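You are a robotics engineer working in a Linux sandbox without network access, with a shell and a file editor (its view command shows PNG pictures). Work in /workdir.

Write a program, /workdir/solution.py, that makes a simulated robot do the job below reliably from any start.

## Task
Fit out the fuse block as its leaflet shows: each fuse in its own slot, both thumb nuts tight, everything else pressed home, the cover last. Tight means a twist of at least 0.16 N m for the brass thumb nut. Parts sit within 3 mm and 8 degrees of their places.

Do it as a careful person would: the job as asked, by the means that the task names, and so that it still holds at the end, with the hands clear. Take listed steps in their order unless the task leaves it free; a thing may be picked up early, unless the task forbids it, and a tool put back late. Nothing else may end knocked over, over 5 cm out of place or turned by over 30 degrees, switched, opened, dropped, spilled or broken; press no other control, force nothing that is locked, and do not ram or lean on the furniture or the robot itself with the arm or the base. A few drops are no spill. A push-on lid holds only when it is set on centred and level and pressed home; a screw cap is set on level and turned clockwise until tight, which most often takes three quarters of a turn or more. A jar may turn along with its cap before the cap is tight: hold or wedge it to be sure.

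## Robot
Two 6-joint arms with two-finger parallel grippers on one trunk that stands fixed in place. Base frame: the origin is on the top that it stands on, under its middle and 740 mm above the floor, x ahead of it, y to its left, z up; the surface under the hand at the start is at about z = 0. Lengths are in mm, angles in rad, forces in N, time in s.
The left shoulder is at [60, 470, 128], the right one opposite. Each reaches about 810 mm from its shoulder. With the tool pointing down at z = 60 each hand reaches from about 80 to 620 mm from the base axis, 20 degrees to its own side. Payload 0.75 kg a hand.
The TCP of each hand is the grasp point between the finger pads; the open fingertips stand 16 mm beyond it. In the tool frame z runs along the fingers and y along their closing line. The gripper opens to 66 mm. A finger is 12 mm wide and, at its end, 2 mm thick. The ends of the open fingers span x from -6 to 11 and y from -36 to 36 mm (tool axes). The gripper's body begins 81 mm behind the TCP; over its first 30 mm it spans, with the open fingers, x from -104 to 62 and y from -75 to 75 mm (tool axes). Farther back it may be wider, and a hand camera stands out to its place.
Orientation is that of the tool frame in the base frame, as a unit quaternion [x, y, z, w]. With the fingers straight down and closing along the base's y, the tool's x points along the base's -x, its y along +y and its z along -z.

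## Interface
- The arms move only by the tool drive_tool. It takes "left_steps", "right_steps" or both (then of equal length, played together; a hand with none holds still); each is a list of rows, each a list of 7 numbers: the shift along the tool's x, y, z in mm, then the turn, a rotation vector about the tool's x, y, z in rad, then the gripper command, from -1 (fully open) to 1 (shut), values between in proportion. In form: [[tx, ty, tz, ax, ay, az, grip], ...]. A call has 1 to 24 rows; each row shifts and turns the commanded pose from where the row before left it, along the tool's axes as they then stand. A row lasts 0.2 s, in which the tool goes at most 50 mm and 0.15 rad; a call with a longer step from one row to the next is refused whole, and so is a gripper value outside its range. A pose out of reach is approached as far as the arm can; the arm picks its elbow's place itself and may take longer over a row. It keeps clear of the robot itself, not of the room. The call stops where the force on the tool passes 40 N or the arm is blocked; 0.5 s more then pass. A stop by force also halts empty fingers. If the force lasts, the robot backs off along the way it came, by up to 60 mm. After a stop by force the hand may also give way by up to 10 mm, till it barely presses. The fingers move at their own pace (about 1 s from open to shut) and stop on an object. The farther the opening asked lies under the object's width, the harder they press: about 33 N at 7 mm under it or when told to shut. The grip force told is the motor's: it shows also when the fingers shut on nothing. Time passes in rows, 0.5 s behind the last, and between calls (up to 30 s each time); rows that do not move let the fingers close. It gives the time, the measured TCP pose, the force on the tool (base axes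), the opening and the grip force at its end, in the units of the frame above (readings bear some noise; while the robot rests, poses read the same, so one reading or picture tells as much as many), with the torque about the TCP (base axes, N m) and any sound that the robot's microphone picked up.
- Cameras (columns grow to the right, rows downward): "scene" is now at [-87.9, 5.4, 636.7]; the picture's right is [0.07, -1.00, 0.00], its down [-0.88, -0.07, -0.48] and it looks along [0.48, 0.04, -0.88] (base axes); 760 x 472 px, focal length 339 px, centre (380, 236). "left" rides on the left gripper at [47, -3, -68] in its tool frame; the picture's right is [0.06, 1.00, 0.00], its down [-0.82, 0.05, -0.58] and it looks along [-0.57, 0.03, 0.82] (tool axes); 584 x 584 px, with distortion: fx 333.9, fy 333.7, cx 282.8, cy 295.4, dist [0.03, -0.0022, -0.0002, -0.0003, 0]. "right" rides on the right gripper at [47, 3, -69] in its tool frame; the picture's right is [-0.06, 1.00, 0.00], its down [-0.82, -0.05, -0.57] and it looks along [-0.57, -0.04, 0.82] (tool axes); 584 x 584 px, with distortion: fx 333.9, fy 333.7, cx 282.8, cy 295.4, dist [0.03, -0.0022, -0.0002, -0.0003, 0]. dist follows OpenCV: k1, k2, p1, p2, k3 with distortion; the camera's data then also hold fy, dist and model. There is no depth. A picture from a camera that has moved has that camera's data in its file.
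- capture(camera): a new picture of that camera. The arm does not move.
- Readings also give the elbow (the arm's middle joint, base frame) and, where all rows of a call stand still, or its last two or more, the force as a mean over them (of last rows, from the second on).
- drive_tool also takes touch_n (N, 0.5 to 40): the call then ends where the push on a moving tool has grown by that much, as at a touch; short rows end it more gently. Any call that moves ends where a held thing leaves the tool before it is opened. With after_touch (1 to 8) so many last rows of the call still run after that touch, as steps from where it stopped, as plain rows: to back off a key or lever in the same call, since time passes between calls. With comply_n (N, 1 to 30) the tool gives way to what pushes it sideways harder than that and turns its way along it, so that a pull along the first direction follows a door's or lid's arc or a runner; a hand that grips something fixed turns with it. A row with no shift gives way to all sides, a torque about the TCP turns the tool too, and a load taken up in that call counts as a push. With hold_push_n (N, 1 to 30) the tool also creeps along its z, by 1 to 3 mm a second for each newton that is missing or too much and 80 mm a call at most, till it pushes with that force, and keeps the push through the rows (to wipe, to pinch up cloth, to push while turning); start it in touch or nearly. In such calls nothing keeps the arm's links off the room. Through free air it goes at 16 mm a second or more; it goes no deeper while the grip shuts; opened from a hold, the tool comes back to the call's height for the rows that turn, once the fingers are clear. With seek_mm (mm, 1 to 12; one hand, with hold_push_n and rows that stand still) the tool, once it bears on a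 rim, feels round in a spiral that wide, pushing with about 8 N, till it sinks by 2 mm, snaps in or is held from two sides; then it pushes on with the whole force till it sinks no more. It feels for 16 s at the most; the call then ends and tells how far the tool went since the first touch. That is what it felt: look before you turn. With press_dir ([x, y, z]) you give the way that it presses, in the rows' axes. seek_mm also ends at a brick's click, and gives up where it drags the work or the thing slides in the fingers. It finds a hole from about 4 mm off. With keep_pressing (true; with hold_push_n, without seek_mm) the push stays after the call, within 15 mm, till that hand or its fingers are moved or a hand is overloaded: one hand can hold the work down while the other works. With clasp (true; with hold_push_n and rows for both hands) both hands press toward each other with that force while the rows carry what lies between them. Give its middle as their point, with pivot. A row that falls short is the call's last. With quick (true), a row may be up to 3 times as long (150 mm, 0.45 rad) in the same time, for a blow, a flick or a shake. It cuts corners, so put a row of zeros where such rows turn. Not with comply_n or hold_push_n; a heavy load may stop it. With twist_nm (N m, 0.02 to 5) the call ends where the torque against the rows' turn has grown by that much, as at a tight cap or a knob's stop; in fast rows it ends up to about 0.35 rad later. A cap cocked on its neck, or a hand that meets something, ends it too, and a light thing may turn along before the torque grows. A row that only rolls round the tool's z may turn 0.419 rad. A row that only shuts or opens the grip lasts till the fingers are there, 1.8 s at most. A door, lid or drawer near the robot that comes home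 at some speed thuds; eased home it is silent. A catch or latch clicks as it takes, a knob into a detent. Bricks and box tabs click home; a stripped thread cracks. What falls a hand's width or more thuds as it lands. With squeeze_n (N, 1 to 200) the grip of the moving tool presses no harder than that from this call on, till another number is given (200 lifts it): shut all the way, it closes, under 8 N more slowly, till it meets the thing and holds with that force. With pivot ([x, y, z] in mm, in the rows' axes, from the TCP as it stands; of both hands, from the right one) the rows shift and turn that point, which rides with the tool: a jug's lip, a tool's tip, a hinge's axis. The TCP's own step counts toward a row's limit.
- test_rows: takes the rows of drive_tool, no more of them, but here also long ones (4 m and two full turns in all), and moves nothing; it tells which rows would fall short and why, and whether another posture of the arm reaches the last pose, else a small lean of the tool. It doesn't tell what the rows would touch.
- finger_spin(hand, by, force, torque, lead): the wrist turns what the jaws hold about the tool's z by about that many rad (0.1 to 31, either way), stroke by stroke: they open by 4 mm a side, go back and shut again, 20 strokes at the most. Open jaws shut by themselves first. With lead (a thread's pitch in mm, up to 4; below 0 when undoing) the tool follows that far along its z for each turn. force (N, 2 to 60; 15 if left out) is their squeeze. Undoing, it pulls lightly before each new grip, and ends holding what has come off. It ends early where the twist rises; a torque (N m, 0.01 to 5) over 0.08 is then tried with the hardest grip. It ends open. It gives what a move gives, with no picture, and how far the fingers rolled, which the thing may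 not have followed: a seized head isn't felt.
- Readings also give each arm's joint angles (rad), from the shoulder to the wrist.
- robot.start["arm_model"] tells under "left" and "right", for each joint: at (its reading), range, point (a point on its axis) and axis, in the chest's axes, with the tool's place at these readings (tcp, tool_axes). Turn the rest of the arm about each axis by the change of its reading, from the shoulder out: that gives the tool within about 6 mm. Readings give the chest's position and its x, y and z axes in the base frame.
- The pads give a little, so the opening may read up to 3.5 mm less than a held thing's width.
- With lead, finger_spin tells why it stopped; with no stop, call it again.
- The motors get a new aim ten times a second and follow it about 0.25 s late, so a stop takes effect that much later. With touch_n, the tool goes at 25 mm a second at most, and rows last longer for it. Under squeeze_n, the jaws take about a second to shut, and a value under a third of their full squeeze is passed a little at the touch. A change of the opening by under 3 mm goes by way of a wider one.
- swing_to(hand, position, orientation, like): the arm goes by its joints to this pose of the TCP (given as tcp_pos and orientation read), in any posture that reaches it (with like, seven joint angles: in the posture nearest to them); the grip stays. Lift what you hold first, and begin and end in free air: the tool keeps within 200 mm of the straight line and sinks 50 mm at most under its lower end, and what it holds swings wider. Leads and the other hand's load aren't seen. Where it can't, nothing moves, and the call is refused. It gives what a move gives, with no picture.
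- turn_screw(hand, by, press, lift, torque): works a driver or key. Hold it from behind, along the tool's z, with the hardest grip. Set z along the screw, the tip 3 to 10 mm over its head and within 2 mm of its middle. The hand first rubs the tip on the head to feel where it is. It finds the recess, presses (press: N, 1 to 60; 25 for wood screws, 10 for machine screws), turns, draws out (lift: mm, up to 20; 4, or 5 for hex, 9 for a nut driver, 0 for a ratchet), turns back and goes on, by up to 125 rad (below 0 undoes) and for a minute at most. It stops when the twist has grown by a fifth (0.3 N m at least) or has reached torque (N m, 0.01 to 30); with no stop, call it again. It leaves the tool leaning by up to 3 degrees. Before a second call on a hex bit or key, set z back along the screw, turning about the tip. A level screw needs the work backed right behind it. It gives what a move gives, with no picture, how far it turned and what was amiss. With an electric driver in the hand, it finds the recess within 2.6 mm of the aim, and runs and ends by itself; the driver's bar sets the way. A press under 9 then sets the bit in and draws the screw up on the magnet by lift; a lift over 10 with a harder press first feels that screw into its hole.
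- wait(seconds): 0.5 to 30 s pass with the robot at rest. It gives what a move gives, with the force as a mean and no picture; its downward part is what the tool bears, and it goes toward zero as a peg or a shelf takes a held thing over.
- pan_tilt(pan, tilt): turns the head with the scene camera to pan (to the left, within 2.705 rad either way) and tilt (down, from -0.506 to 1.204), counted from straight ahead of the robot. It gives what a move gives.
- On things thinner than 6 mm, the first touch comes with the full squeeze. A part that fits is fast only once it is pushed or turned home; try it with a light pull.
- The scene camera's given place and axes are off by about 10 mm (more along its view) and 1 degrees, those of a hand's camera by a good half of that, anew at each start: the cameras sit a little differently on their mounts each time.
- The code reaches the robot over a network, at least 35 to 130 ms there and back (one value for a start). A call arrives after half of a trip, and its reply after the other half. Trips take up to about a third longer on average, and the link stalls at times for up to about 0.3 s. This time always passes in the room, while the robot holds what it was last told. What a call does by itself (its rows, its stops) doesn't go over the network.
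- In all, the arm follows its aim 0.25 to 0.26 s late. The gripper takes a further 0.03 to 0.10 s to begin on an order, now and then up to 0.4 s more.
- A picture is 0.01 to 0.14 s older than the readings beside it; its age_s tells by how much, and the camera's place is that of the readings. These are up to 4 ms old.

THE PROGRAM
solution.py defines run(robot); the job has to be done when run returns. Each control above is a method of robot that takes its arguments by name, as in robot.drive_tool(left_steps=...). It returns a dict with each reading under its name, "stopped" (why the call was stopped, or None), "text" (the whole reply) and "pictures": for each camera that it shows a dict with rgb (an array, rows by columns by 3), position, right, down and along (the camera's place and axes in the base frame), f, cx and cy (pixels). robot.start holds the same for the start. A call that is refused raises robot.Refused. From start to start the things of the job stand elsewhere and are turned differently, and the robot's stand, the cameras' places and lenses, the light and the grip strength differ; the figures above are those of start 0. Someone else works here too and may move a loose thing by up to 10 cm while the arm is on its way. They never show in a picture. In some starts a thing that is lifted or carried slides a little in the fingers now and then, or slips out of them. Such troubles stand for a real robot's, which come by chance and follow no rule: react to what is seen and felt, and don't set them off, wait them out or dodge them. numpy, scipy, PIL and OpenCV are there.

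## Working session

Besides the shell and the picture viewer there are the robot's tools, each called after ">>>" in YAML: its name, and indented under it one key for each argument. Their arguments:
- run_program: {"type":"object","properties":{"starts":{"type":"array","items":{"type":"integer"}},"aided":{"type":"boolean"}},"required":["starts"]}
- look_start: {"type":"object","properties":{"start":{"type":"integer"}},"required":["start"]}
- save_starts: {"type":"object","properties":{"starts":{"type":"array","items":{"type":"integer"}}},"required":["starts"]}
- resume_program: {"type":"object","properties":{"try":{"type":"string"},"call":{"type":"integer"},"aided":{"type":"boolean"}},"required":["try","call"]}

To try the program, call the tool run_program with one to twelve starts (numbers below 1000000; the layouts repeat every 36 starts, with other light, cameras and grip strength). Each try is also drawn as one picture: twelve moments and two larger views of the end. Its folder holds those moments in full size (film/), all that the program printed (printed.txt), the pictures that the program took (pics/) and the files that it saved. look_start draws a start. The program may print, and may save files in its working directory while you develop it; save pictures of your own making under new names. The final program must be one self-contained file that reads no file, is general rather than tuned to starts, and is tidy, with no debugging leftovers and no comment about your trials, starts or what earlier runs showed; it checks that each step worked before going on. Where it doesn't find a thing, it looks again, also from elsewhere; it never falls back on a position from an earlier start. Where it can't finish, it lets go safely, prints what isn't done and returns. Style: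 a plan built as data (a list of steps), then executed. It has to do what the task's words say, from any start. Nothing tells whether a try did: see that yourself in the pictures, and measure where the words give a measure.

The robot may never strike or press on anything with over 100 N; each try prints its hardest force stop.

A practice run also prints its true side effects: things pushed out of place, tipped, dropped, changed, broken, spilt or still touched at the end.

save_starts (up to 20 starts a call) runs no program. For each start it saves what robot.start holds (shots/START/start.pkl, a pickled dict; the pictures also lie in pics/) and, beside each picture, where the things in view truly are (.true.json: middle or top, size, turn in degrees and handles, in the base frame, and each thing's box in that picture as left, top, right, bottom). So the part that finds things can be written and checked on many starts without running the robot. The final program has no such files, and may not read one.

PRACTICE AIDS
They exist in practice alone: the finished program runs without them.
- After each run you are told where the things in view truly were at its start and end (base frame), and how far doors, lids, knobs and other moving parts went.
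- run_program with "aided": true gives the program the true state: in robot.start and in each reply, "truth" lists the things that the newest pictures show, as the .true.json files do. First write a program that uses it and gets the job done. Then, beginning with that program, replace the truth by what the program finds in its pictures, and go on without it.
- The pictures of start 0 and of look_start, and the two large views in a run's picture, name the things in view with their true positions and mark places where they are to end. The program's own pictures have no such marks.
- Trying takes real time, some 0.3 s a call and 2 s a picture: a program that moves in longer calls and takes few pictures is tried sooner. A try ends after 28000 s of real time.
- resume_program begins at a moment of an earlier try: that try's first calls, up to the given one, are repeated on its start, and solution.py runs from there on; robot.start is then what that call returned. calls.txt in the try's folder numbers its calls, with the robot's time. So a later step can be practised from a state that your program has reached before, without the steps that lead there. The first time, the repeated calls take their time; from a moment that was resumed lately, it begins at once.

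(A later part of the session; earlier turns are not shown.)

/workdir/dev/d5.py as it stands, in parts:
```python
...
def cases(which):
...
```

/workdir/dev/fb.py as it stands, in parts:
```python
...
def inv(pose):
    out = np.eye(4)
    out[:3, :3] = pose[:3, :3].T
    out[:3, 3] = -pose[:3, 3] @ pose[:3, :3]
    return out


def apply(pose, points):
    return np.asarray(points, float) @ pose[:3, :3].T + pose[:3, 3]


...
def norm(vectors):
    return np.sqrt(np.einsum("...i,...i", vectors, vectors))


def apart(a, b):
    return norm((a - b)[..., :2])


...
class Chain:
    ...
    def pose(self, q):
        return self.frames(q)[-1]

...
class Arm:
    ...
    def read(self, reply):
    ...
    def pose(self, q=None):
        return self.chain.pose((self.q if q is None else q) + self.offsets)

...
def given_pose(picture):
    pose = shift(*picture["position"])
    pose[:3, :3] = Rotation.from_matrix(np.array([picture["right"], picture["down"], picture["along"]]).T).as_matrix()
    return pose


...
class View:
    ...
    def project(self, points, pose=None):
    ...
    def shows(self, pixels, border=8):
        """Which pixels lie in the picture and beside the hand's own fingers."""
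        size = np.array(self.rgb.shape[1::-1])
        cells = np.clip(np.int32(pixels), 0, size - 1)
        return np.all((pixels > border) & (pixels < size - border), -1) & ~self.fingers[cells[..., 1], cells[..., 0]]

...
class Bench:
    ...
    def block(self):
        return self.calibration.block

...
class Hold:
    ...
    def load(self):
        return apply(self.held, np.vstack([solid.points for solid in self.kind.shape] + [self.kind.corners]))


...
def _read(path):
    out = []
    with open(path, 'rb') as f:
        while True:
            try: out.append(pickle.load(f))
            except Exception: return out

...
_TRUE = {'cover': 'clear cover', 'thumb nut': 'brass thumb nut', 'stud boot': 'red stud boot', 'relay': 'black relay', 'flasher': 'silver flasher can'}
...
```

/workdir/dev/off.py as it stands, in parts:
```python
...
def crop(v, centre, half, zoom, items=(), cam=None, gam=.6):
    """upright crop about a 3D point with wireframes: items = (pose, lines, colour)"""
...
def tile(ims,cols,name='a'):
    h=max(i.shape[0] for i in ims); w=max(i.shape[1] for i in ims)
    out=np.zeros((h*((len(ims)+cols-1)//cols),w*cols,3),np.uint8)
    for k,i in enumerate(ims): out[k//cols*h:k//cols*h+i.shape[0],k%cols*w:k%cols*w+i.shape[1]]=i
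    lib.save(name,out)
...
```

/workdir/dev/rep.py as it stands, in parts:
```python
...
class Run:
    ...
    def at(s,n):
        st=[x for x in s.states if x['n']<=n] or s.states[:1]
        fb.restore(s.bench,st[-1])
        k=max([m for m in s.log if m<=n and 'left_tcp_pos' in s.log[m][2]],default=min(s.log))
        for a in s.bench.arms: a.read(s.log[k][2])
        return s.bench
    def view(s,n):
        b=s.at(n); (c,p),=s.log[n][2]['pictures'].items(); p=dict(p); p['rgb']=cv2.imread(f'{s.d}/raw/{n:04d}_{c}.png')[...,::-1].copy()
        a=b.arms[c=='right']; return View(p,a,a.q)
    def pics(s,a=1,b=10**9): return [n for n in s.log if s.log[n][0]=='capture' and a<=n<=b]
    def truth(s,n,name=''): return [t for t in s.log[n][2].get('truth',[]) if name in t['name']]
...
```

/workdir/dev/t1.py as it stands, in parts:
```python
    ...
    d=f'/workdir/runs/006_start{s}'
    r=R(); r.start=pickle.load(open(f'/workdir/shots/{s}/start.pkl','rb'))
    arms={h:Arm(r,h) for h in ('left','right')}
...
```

```bash
cd /workdir/dev && cat > i1.py <<'E'
from rep import *
import re
for s in (1,2,3,4,5,7,14,16):
    R=Run(f'032_start{s}')
    lines=open(R.d+'/out.txt').read().split('\n')
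    kind=None
    print('==',s, 'leaflet',[l.split('leaflet')[1] for l in lines if 'leaflet' in l], 'block',R.bench.block[:2,3])
    marks=[(int(l.split()[0]),l) for l in lines if '=====' in l or 'dropped on' in l or 'the held' in l and 'STOP' in l]
    for i,(n,l) in enumerate(marks):
        if '=====' in l: kind=l.split('===== ')[1].split(' at')[0]; continue
        end=next((m for m,ll in marks[i+1:] if '=====' in ll),10**9)
        b=R.at(n); tips=[a.pose()[:3,3] for a in b.arms]; tip=min(tips,key=lambda t:t[2])
        name=fb._TRUE.get(kind,kind)
        seen=[]
        for m in R.pics(n,end):
            for t in R.truth(m,name):
                c=tuple(np.round(t['centre']).astype(int))+(t['tilt'],)
                if not seen or all(apart(np.array(c[:3]),np.array(x[1][:3]))>12 for x in seen): seen.append((m,c))
        print(n,kind,'from',tip.round(),[(m,[int(x) for x in c]) for m,c in seen][:4])
E
python3 i1.py 2>&1 | cut -c1-220
```

```text
== 1 leaflet [' [514. 152.   0.]'] block [290.86 -43.91]
90 main fuse strip from [  91. -154.  123.] [(94, [119, -158, 7, 0]), (111, [95, -161, 93, 1])]
136 thumb nut from [ 516. -517.  109.] [(140, [235, -359, 7, 0]), (140, [452, -520, 12, 90]), (163, [513, -523, 99, 1])]
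189 stud boot from [ 518. -519.   83.] [(193, [637, -500, 7, 90]), (211, [499, -304, 7, 0]), (230, [111, -230, 106, 0])]
257 relay from [362. 499. 146.] [(260, [468, 87, 18, 0]), (260, [503, 515, 14, 90]), (286, [367, 503, 14, 90]), (310, [130, 98, 18, 0])]
366 flasher from [ 101. -230.  170.] [(369, [-2063, -789, -725, 91]), (371, [-2263, -342, -725, 91]), (373, [-2267, -302, -725, 91])]
== 2 leaflet [' [494. -36.   0.]'] block [292.14 -48.99]
63 thumb nut from [  58. -203.   98.] [(68, [90, -193, 7, 0]), (75, [373, -236, 7, 0]), (85, [66, -223, 95, 1])]
109 stud boot from [  59. -223.  133.] [(112, [2, -137, 7, 90]), (112, [279, -199, 7, 0]), (148, [59, -203, 99, 0])]
175 relay from [517. 436.  97.] [(179, [389, 551, 14, 90]), (179, [369, 94, 18, 0]), (201, [512, 438, 95, 0])]
246 flasher from [  62. -215.  115.] [(250, [32, -61, 15, 91])]
516 main fuse strip from [  57. -223.  169.] [(519, [50, -207, 9, 90])]
622 stud boot from [ 240. -292.  107.] [(626, [2, -137, 7, 90]), (626, [205, -229, 7, 90]), (738, [510, -521, 7, 0]), (756, [522, -515, 92, 1])]
== 3 leaflet [' [432. 124.   0.]'] block [193.58  54.97]
64 stud boot from [ 501. -338.   77.] [(68, [98, -149, 7, 0]), (68, [524, -291, 7, 90]), (95, [501, -343, 7, 0]), (117, [448, -488, 106, 1])]
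142 relay from [455. 470. 150.] [(145, [331, 346, 14, 91]), (145, [357, 145, 18, 0]), (168, [466, 471, 101, 1])]
192 flasher from [357. 516. 118.] [(199, [269, 512, 25, 165])]
381 main fuse strip from [  57. -162.   99.] [(385, [-8, -45, 7, 180])]
466 thumb nut from [  59. -161.  173.] [(470, [157, -250, 7, 0]), (470, [16, -95, 12, 90]), (491, [136, -208, 95, 1]), (498, [155, -95, 7, 180])]
494 thumb nut from [ 135. -203.   73.] [(498, [155, -95, 7, 180]), (498, [16, -95, 12, 90]), (519, [133, -203, 99, 180])]
545 thumb nut from [340. 104. 156.] [(548, [368, -178, 7, 180]), (548, [16, -95, 12, 90]), (568, [15, -83, 12, 90]), (663, [340, 105, 7, 0])]
== 4 leaflet [' [516. 228.   0.]'] block [297.08  58.69]
69 relay from [ 59. 148. 171.] [(73, [208, 153, 18, 0]), (73, [170, 284, 18, 180]), (99, [56, 175, 93, 0])]
143 flasher from [ 60. 177. 132.] [(147, [90, 332, 15, 91])]
397 main fuse strip from [ 514. -492.  164.] [(400, [466, -564, 9, 90])]
492 thumb nut from [ 289. -246.  142.] [(495, [357, -86, 8, 15]), (495, [154, -84, 7, 0]), (516, [287, -238, 100, 1])]
542 stud boot from [ 305. -199.  121.] [(546, [103, -145, 7, 0]), (546, [410, -227, 7, 90]), (573, [127, 8, 7, 0]), (604, [261, -202, 101, 1])]
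633 stud boot from [ 267. -204.  109.] [(637, [103, -145, 7, 0]), (637, [305, -228, 7, 180]), (667, [271, -210, 7, 90]), (697, [56, -181, 100, 1])]
== 5 leaflet [' [508.  42.   0.]'] block [291.66 -47.88]
80 flasher from [ 343. -383.  151.] [(83, [121, -353, 15, 91]), (323, [351, -376, 15, 91]), (403, [363, -459, 94, 0])]
428 main fuse strip from [ 356. -310.   75.] [(432, [371, -298, 7, 0])]
476 thumb nut from [  69. -171.  119.] [(481, [427, -132, 7, 0]), (483, [198, -165, 12, 90]), (494, [459, -79, 7, 0]), (520, [73, -164, 96, 1])]
545 stud boot from [ 361. -459.  110.] [(549, [418, -488, 7, 90]), (549, [92, -351, 7, 0]), (574, [369, -458, 7, 0])]
616 relay from [364. 495. 139.] [(619, [484, 25, 14, 90]), (619, [526, 415, 14, 90]), (662, [363, 501, 18, 0])]
707 thumb nut from [ 360. -460.  159.] [(710, [-212, -74, -733, 180]), (714, [198, -165, 12, 90]), (738, [63, -168, 11, 90]), (760, [82, -84, 7, 0])]
== 7 leaflet [' [494. -16.   0.]'] block [244.47 -94.6 ]
62 main fuse strip from [ 393. -153.  130.] [(65, [345, -114, 7, 180])]
145 thumb nut from [ 397. -154.  106.] [(149, [463, -86, 7, 0]), (149, [190, -296, 7, 0]), (170, [400, -151, 97, 1])]
197 stud boot from [  60. -157.  152.] [(200, [145, -249, 7, 0]), (200, [103, 104, 7, 90]), (224, [59, -164, 99, 1])]
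252 relay from [464. 345. 100.] [(256, [404, 221, 18, 180]), (256, [253, 50, 18, 0]), (276, [441, 405, 92, 0])]
304 flasher from [  60. -135.  172.] [(307, [123, -362, 15, 91]), (482, [58, -133, 22, 0])]
555 stud boot from [  56. -197.   93.] [(560, [101, -201, 7, 90]), (560, [103, 104, 7, 90])]
== 14 leaflet [' [530. 144.   0.]'] block [306.7   54.99]
63 thumb nut from [102. -46. 159.] [(67, [123, -179, 7, 180]), (67, [392, -117, 7, 0]), (90, [98, -43, 97, 0])]
116 stud boot from [ 182. -196.  140.] [(119, [200, -264, 7, 87]), (119, [450, -74, 7, 0])]
262 relay from [ 81. 148. 121.] [(266, [-54, 134, 18, 180]), (266, [477, 311, 18, 0]), (292, [63, 311, 14, 90]), (319, [74, 151, 90, 2])]
286 relay from [ 45. 189.  73.] [(292, [63, 311, 14, 90]), (292, [477, 311, 18, 0]), (319, [74, 151, 90, 2])]
347 flasher from [ 73. 170. 136.] [(350, [-38, 301, 22, 180])]
436 flasher from [ 76. 138. 133.] [(441, [-38, 301, 22, 180])]
540 main fuse strip from [ 474. -507.  103.] [(544, [393, -435, 7, 0]), (571, [465, -502, 105, 1])]
600 thumb nut from [ 292. -190.  124.] [(604, [123, -179, 7, 180]), (604, [290, -193, 7, 0])]
== 16 leaflet [' [490. -16.   0.]'] block [240.28 -95.25]
64 stud boot from [ 362. -521.  127.] [(68, [362, -565, 7, 180]), (68, [113, -335, 7, 0]), (90, [365, -525, 103, 1])]
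117 relay from [421. 414. 130.] [(120, [588, 439, 14, 90]), (120, [146, 100, 18, 0]), (140, [76, 173, 93, 0])]
171 flasher from [ 363. -522.   80.] [(175, [446, -432, 15, 91]), (201, [365, -522, 22, 0])]
241 main fuse strip from [ 517. -493.   85.] [(245, [574, -549, 9, 90])]
352 thumb nut from [ 515. -489.  140.] [(355, [486, -273, 12, 90]), (355, [58, -333, 7, 0]), (385, [522, -493, 108, 1])]
422 stud boot from [  59. -137.  170.] [(425, [362, -565, 7, 180]), (425, [-478, 50, -733, 90])]
```

```bash
cd /workdir && ls runs/032_start1 runs/032_start1/film; grep -h "held" runs/0{26,27,28,29,30,31,32}_*/out.txt | grep STOP | cut -c1-170 | head -20; cat start0/pics/000_scene.true.json 2>/dev/null | head -c 600; ls shots | head
```

```text
runs/032_start1:
calls.txt
cases.pkl
film
film.png
log.pkl
out.txt
pics
printed.txt
raw
solution.py
states.pkl

runs/032_start1/film:
00_0s.png
01_60s.png
02_130s.png
03_223s.png
04_357s.png
05_495s.png
06_765s.png
07_1002s.png
08_1236s.png
09_1525s.png
10_1784s.png
11_2202s.png
 720 1223.0 STOP stopped in row 1 (left hand): the held thing left the tool; the commanded pose is now the measured one
 165  351.6 STOP stopped in row 24 (left hand): the held thing left the tool; the commanded pose is now the measured one
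 114  248.6 STOP stopped in row 11 (left hand): the held thing left the tool; the commanded pose is now the measured one
 543  900.2 STOP stopped in row 7 (right hand): the held thing left the tool; the commanded pose is now the measured one
  59  137.7 STOP stopped in row 12 (right hand): the held thing left the tool; the commanded pose is now the measured one
 286  675.0 STOP stopped in row 14 (left hand): the held thing left the tool; the commanded pose is now the measured one
 436 1054.1 STOP stopped in row 18 (left hand): the held thing left the tool; the commanded pose is now the measured one
 192  413.3 STOP stopped in row 14 (left hand): the held thing left the tool; the commanded pose is now the measured one
 466 1117.2 STOP stopped in row 15 (right hand): the held thing left the tool; the commanded pose is now the measured one
0
1
10
11
12
13
14
15
16
17
```

```bash
cd /workdir/dev && cat > i2.py <<'E'
from rep import *
import pickle
# collect all the cases into one file with views ready
import collections
C=collections.Counter()
for s in (1,2,3,4,5,7,14,16):
    R=Run(f'032_start{s}')
    for ns,kind,point,t in fb._read(R.d+'/cases.pkl'):
        C[kind if 'fuse' not in kind or 'main' in kind else 'fuse',len(ns), None if t is None else int(round(t['tilt']/45)*45)]+=1
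for k in sorted(C,key=str): print(k,C[k],end='; ')
ims=[]
for s,n in ((2,250),(4,147),(5,83),(7,307),(16,175),(14,350),(3,199)):
    R=Run(f'032_start{s}')
    best=[]
    for m in R.pics(n,n+220):
        ts=R.truth(m,'flasher')
        if not ts: continue
        v=R.view(m); c=np.array(ts[0]['centre']); p=v.project(c)
        if v.shows(p,30): best.append((norm(v.pose[:3,3]-c),m,c))
    best.sort(key=lambda b:b[0])
    for d,m,c in best[:2]+best[-1:]:
        im=crop(R.view(m),c,60,2,gam=.8); cv2.putText(im,f'{s}:{m} d{d:.0f}',(2,12),0,.42,(255,255,0)); ims.append(im)
tile(ims,6)
E
python3 i2.py
```

```text
('flasher', 1, 0) 7; ('flasher', 1, 180) 1; ('flasher', 1, 90) 2; ('flasher', 1, None) 3; ('flasher', 2, 0) 8; ('flasher', 2, 90) 3; ('flasher', 2, None) 128; ('flasher', 3, 0) 3; ('flasher', 3, 180) 1; ('flasher', 3, 90) 2; ('flasher', 3, None) 2; ('flasher', 4, 90) 3; ('flasher', 4, None) 85; ('main fuse strip', 1, 90) 2; ('main fuse strip', 2, 0) 13; ('main fuse strip', 2, 90) 4; ('main fuse strip', 3, 90) 2; ('main fuse strip', 4, 0) 5; ('main fuse strip', 4, 90) 4; ('relay', 1, 0) 2; ('relay', 1, 90) 1; ('relay', 2, 0) 15; ('relay', 2, 180) 1; ('relay', 2, 90) 2; ('relay', 2, None) 1; ('relay', 3, 0) 2; ('relay', 3, 90) 1; ('relay', 4, 0) 7; ('relay', 4, 180) 1; ('relay', 4, 90) 2; ('stud boot', 1, 0) 4; ('stud boot', 1, 90) 2; ('stud boot', 2, 0) 22; ('stud boot', 2, 180) 4; ('stud boot', 2, 90) 18; ('stud boot', 2, None) 14; ('stud boot', 3, 0) 4; ('stud boot', 3, 90) 1; ('stud boot', 4, 0) 10; ('stud boot', 4, 180) 4; ('stud boot', 4, 90) 4; ('thumb nut', 1, 0) 2; ('thumb nut', 1, 90) 1; ('thumb nut', 2, 0) 20; ('thumb nut', 2, 180) 2; ('thumb nut', 2, 90) 6; ('thumb nut', 2, None) 2; ('thumb nut', 3, 0) 2; ('thumb nut', 3, 90) 1; ('thumb nut', 4, 0) 10; ('thumb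 nut', 4, 180) 1; ('thumb nut', 4, 90) 6; 
```

View /workdir/view/a.png

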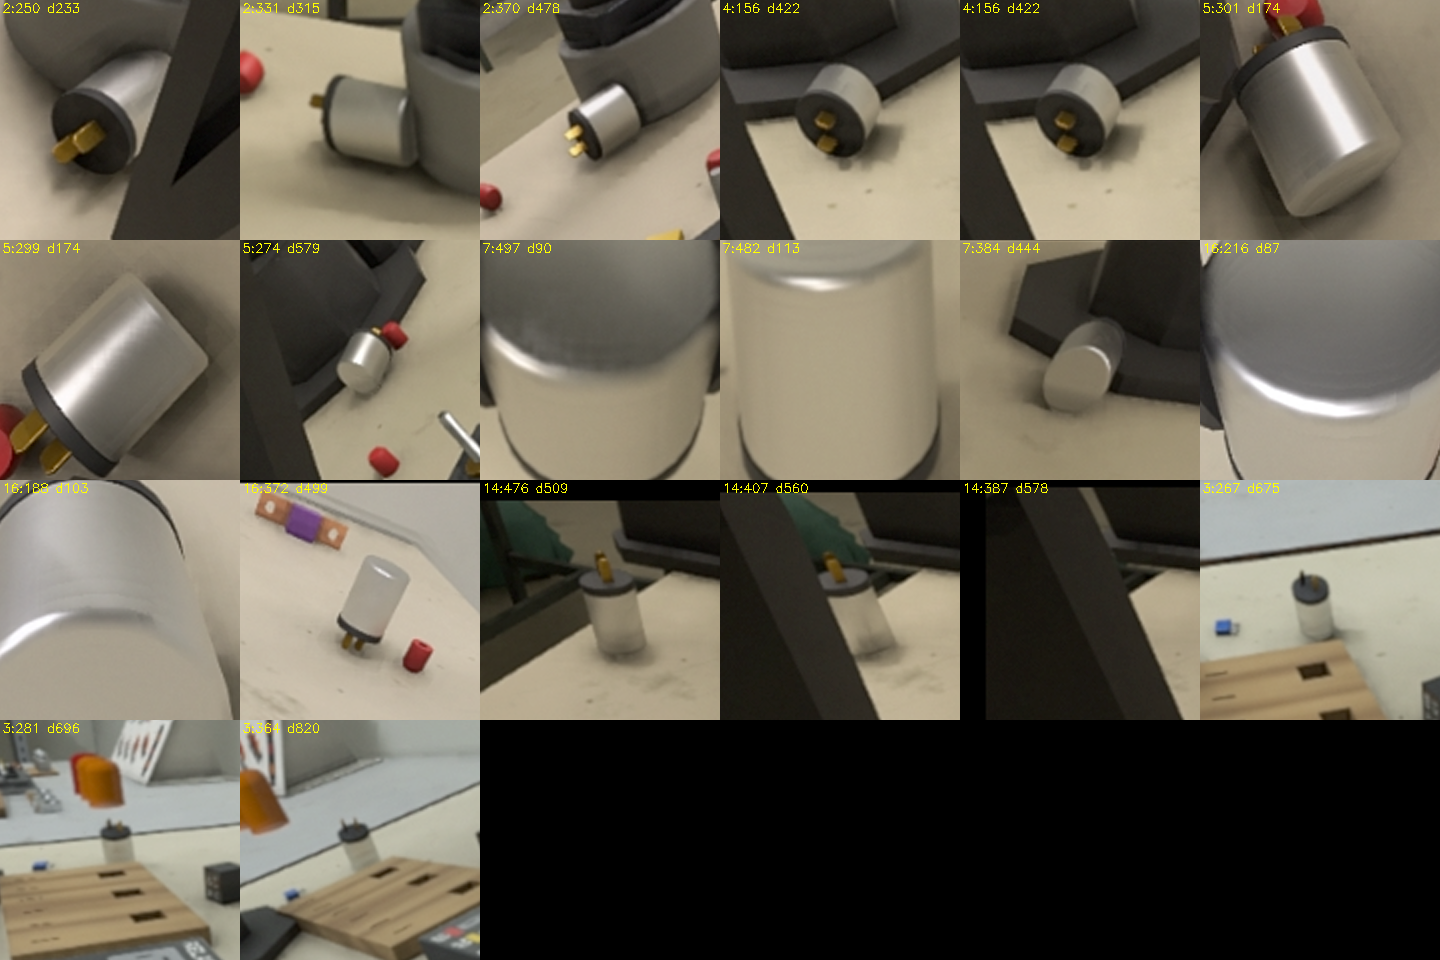

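```bash
cd /workdir/dev && python3 - <<'E'
from rep import *
ims=[]
for s in (2,14):
    im=cv2.imread(f'/workdir/runs/032_start{s}/raw/0000_scene.png')[...,::-1]; ims.append(im)
import glob
for f in sorted(glob.glob('/workdir/runs/032_start2/film/*'))[5:7]:
    im=cv2.imread(f)[...,::-1]; print(im.shape); ims.append(cv2.resize(im,(760,int(760*im.shape[0]/im.shape[1]))))
tile(ims,2)
E
```

```text
(400, 640, 3)
(400, 640, 3)
```

View /workdir/view/a.png

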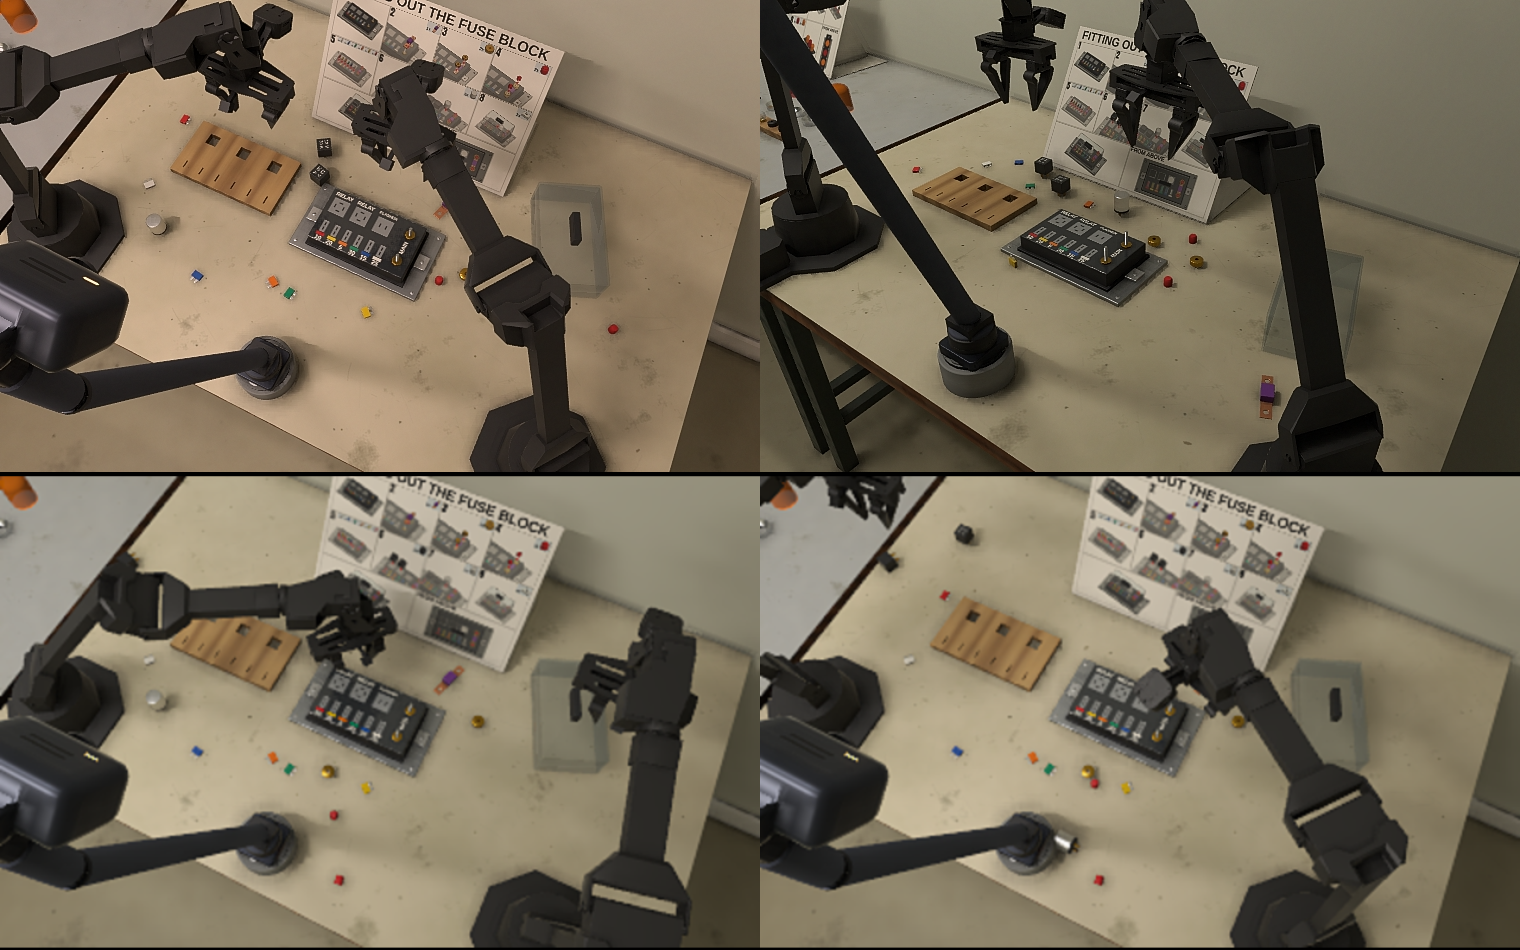

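```bash
cd /workdir/dev && python3 - <<'E'
from rep import *
import pickle, json
ims=[]
for s in range(36):
    st=pickle.load(open(f'/workdir/shots/{s}/start.pkl','rb')); p=st['pictures']['scene']
    import glob
    T=json.load(open(glob.glob(f'/workdir/shots/{s}/**/*scene*.true.json',recursive=True)[0]))
    T=T if isinstance(T,list) else T.get('things',T)
    lf=[t for t in T if 'leaflet' in t['name']]
    print(s,np.round(p['position']),np.round(p['along'],2),p['rgb'].shape[:2],round(p['f']),p.get('dist'),lf and lf[0].get('centre',lf[0].get('middle')))
    if s in (0,1,2,3,4,5,7,14,16,18,21,30):
        xs=np.arange(900,-250,-4.); ys=np.arange(750,-750,-4.)
        P=np.stack(np.broadcast_arrays(xs[:,None],ys[None],0.),-1)
        L=apply(inv(given_pose(p)),P); uv=L[...,:2]/L[...,2:]*p['f']+[p['cx'],p['cy']]
        im=cv2.remap(p['rgb'],*np.moveaxis(np.float32(uv),-1,0),cv2.INTER_LINEAR); im=np.uint8((im/255.)**.7*255)
        for x in (-100,0,600,700,800): im[int((900-x)/4),::4]=(255,0,0)
        for y in (-600,600): im[::4,int((750-y)/4)]=(255,0,0)
        cv2.putText(im,f"{s} lf {lf and lf[0].get('centre')[0]}",(2,12),0,.42,(255,255,0)); ims.append(im)
tile(ims,4)
E
```

```text
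0 [-88.   5. 637.] [ 0.48  0.04 -0.88] (472, 760) 339 None []
1 [-322. -601.  835.] [ 0.5   0.52 -0.69] (472, 760) 648 None []
2 [-127. -264. 1108.] [ 0.37  0.18 -0.91] (472, 760) 648 None []
3 [-526. -589.  708.] [ 0.59  0.59 -0.55] (472, 760) 648 None [524.0, 121.0, 133.0]
4 [-44. 448. 945.] [ 0.34 -0.44 -0.83] (472, 760) 573 None [605.0, 221.0, 133.0]
5 [-501.  589.  541.] [ 0.75 -0.53 -0.39] (472, 760) 648 None [600.0, 53.0, 133.0]
6 [  -7.  204. 1113.] [ 0.22 -0.24 -0.94] (472, 760) 645 None []
7 [   5. -355. 1131.] [ 0.22  0.3  -0.93] (472, 760) 648 None []
8 [-565.  596.  694.] [ 0.68 -0.53 -0.51] (472, 760) 610 None []
9 [-368. -694.  427.] [ 0.64  0.72 -0.28] (472, 760) 585 None [622.0, 118.0, 133.0]
10 [  -0.   29. 1140.] [ 0.23 -0.02 -0.97] (472, 760) 646 None []
11 [-401.  791.  433.] [ 0.63 -0.71 -0.31] (472, 760) 648 None []
12 [-62. 957. 495.] [ 0.31 -0.86 -0.4 ] (472, 760) 632 None [612.0, 178.0, 133.0]
13 [-397.  844.  999.] [ 0.44 -0.61 -0.66] (472, 760) 648 None [622.0, 82.0, 133.0]
14 [-385. -550.  677.] [ 0.68  0.47 -0.56] (472, 760) 648 None []
15 [-164.  620.  868.] [ 0.4  -0.54 -0.74] (472, 760) 647 None []
16 [-372.  520.  472.] [ 0.68 -0.64 -0.35] (472, 760) 648 None []
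17 [  31.  263. 1114.] [ 0.28 -0.23 -0.93] (472, 760) 631 None []
18 [-160. -602.  725.] [ 0.49  0.57 -0.66] (472, 760) 598 None []
19 [-206.  893.  560.] [ 0.36 -0.82 -0.44] (472, 760) 648 None [612.0, 53.0, 133.0]
20 [-282.  652.  740.] [ 0.55 -0.55 -0.63] (472, 760) 648 None []
21 [ -73.  155. 1115.] [ 0.27 -0.04 -0.96] (472, 760) 634 None [568.0, 162.0, 133.0]
22 [-11. 985. 472.] [ 0.27 -0.89 -0.37] (472, 760) 630 None [618.0, 142.0, 133.0]
23 [-54. 936. 714.] [ 0.25 -0.76 -0.59] (472, 760) 634 None [624.0, 171.0, 133.0]
24 [-363. -705.  704.] [ 0.64  0.54 -0.55] (472, 760) 648 None [558.0, 27.0, 133.0]
25 [-282.  588.  819.] [ 0.59 -0.52 -0.62] (472, 760) 648 None []
26 [   8. -920.  519.] [ 0.38  0.84 -0.39] (472, 760) 612 None [620.0, 47.0, 133.0]
27 [ -50.   51. 1044.] [ 0.37 -0.02 -0.93] (472, 760) 648 None [634.0, 85.0, 133.0]
28 [-437. -527.  553.] [ 0.68  0.58 -0.46] (472, 760) 622 None [625.0, 128.0, 133.0]
29 [-239. -474. 1000.] [ 0.44  0.41 -0.8 ] (472, 760) 605 None []
30 [ 84. 883. 507.] [ 0.19 -0.9  -0.4 ] (472, 760) 648 None [630.0, 35.0, 133.0]
31 [ 101.  -94. 1079.] [ 0.18  0.01 -0.98] (472, 760) 646 None []
32 [ -18. -966.  536.] [ 0.42  0.81 -0.42] (472, 760) 648 None [607.0, 31.0, 133.0]
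33 [  66.   87. 1126.] [ 0.24 -0.04 -0.97] (472, 760) 648 None []
34 [-202. -691.  511.] [ 0.5   0.75 -0.44] (472, 760) 597 None []
35 [-132. -380.  959.] [ 0.43  0.4  -0.81] (472, 760) 610 None []
```

View /workdir/view/a.png

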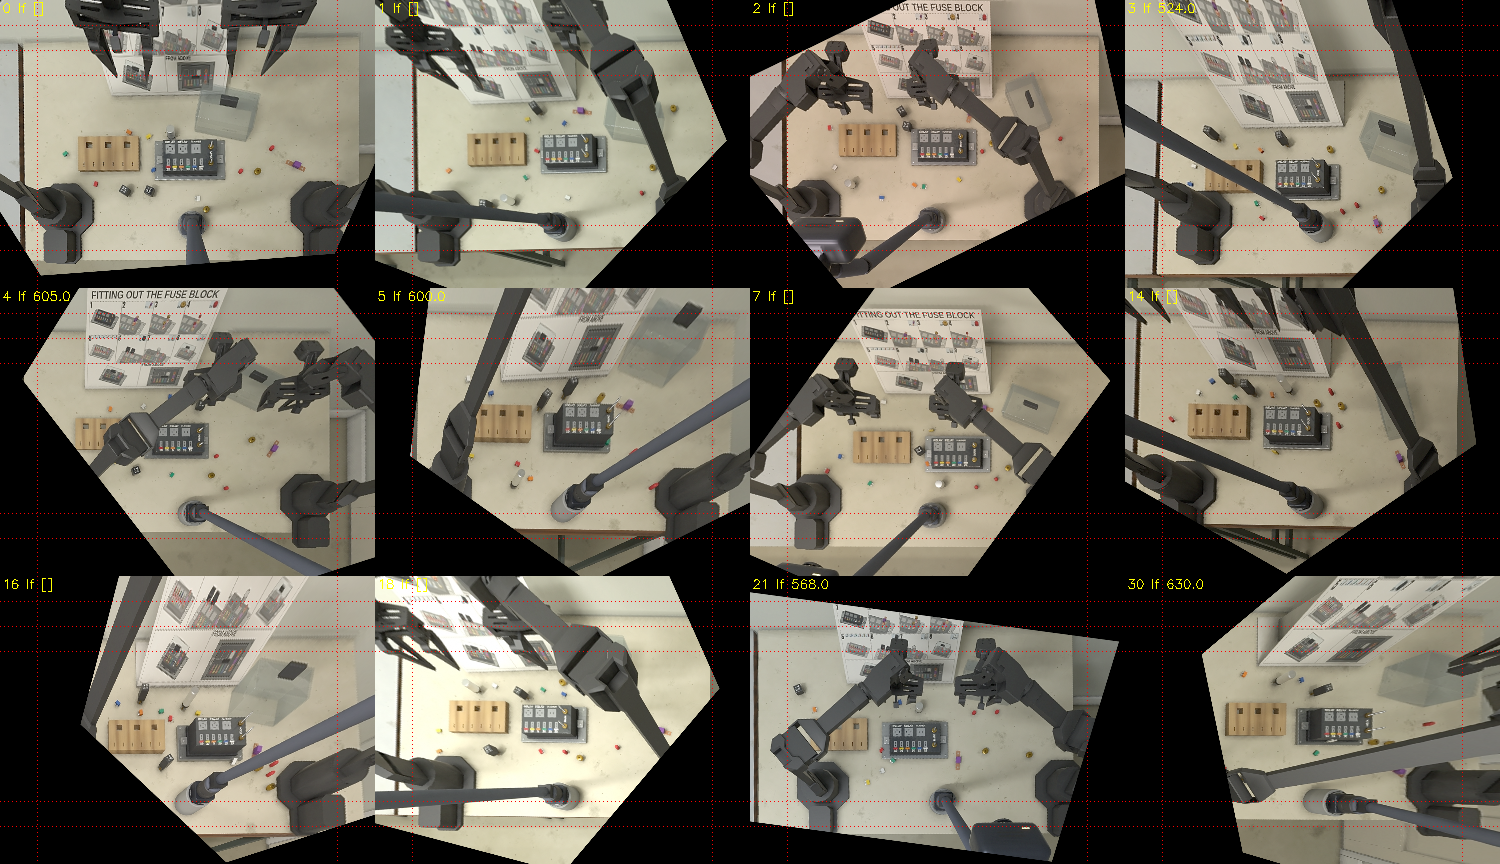

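```bash
cd /workdir/dev && cat > i3.py <<'E'
from rep import *
import sys
want=sys.argv[1]; ims=[]; seen=set()
for s in (1,2,3,4,5,7,14,16):
    R=Run(f'032_start{s}')
    for ns,kind,point,t in fb._read(R.d+'/cases.pkl'):
        if not kind.startswith(want) or t is None or len(ns)<4: continue
        tilt=int(round(t['tilt']/90)*90); key=(s,tilt)
        if key in seen or (tilt==0 and sum(k[1]==0 for k in seen)>=2): continue
        seen.add(key)
        for n in ns:
            v=R.view(n); c=np.array(t['centre']); d=norm(v.pose[:3,3]-c); half=float(sys.argv[2])*334/d
            im=crop(v,c,half,90/half,gam=.8); cv2.putText(im,f'{s}:{n} t{t["tilt"]} d{d:.0f}',(2,12),0,.42,(255,255,0)); ims.append(im[:178,:178])
tile(ims,8)
E
python3 i3.py stud 20
```

```text
(no output)
```

View /workdir/view/a.png

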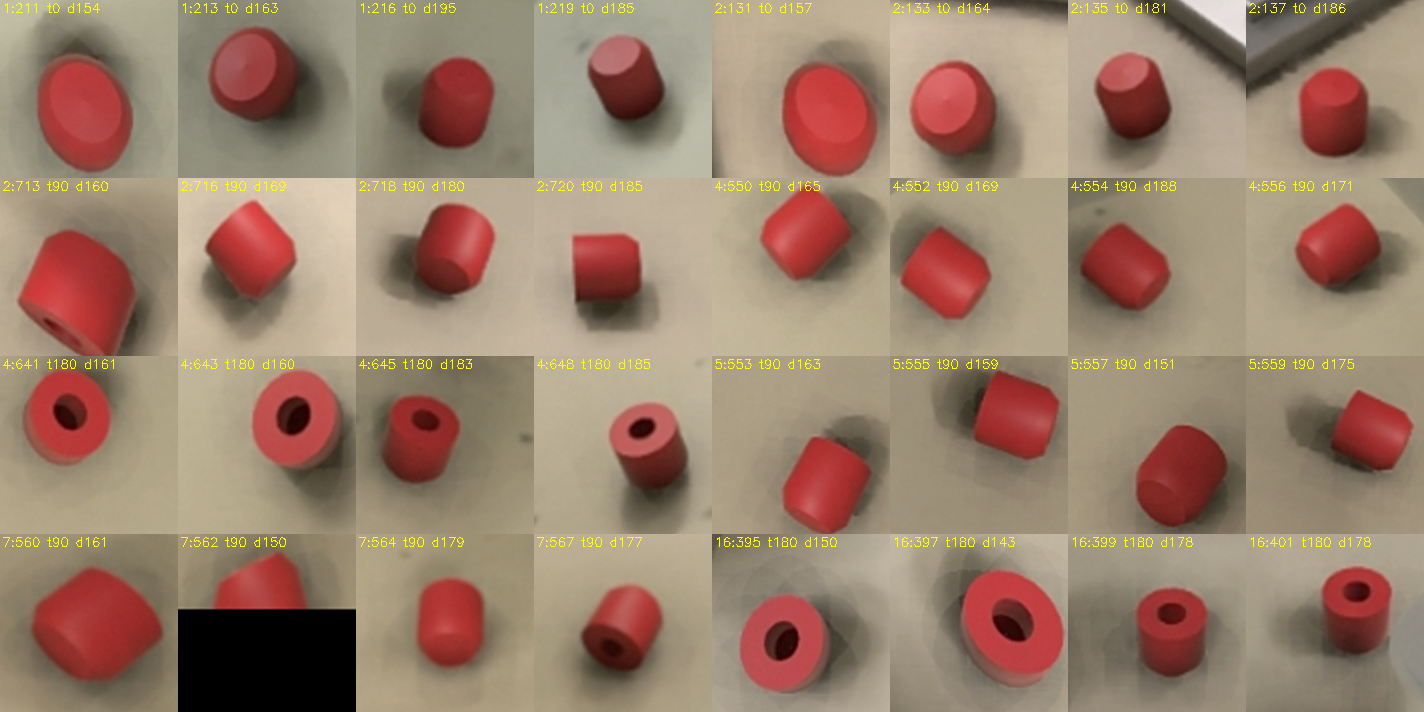

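```bash
cd /workdir/dev && python3 i3.py thumb 22
```

```text
(no output)
```

View /workdir/view/a.png

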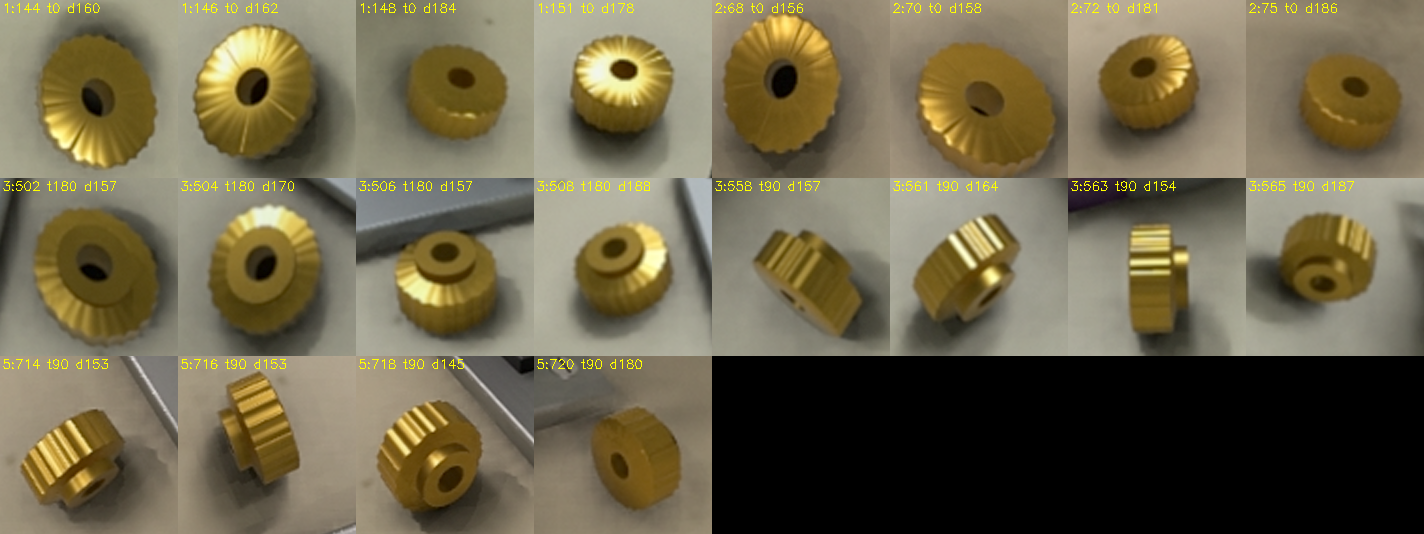

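```bash
cd /workdir; cp -r src src_032; cat dev/sub.py build.sh; cat dev/g9.py; cd dev && python3 i3.py main 50
```

```text
def sub(f,a,b):
    f='/workdir/src/'+f; s=open(f).read(); assert s.count(a)==1,(f,s.count(a),a); open(f,'w').write(s.replace(a,b))
def between(f,a,b,new):
    f='/workdir/src/'+f; s=open(f).read(); i=s.index(a); j=s.index(b,i) if b else len(s); open(f,'w').write(s[:i]+new+s[j:])
#!/bin/bash
# build.sh        -> dev/fb.py only;  build.sh dev -> also solution.py with harness;  build.sh final -> tidy solution.py
cd /workdir; python3 - "$1" <<'PY'
import glob,sys
src='\n\n'.join(open(f).read() for f in sorted(glob.glob('/workdir/src/p*.py')))
dev=src+'\n\n'+open('/workdir/dev/harness.py').read()
open('/workdir/dev/fb.py','w').write(dev)
final=''.join(l for l in src.splitlines(True) if '#DBG' not in l)
open('/workdir/dev/final.py','w').write(final)
compile(dev,'dev','exec'); compile(final,'final','exec')
if sys.argv[1]=='dev': open('/workdir/solution.py','w').write(dev)
if sys.argv[1]=='final': open('/workdir/solution.py','w').write(final)
PY
from rep import *
exec(open(sys.argv[2]).read()) if len(sys.argv)>2 else None
cases=pickle.load(open('cases.pkl','rb')); R={}; false=[]
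for d,ns,name,p,t in cases[int(sys.argv[1])::2]:
    if d not in R: R={d:Run(d)}
    r=R[d]; vs=[r.view(n) for n in ns]; b=r.at(ns[-1]); k=fb._KINDS[name]; g=Relief(b.fixed)
    b.loose=[k]; b.hints=[]; b.strays={k}; b.take_hints(vs,p[:2]+[[-60],[60]],close=True)
    near=[h for h in b.hints if apart(h.point,p)<40]
    if not near:
        if t: print('no hint',d[-7:],name)
        continue
    p=max(near,key=lambda h:h.score).point
    a,m1=recognise(k,vs,p,g,b.screens); f,m2=recognise(k,vs,p,g,b.screens,any_way=True)
    if t is None: false.append((round(m1,2),round(m2,2),int(p[2]))); continue
    if t['centre'][2]<4 and m2<m1+0.06 and m1>0.52: continue
    c=lambda P:(apply(P,[0,0,10])-t['centre']).round().astype(int)
    print(d[-7:],name[:5],'true',t['centre'][2],t['tilt'],'level %.2f'%m1,c(a),'free %.2f'%m2,c(f),'tilt %.0f'%np.degrees(np.arccos(f[2,2])),flush=True)
print('false',[(float(a),float(b),c) for a,b,c in sorted(false,key=lambda x:-x[1])][:9])
```

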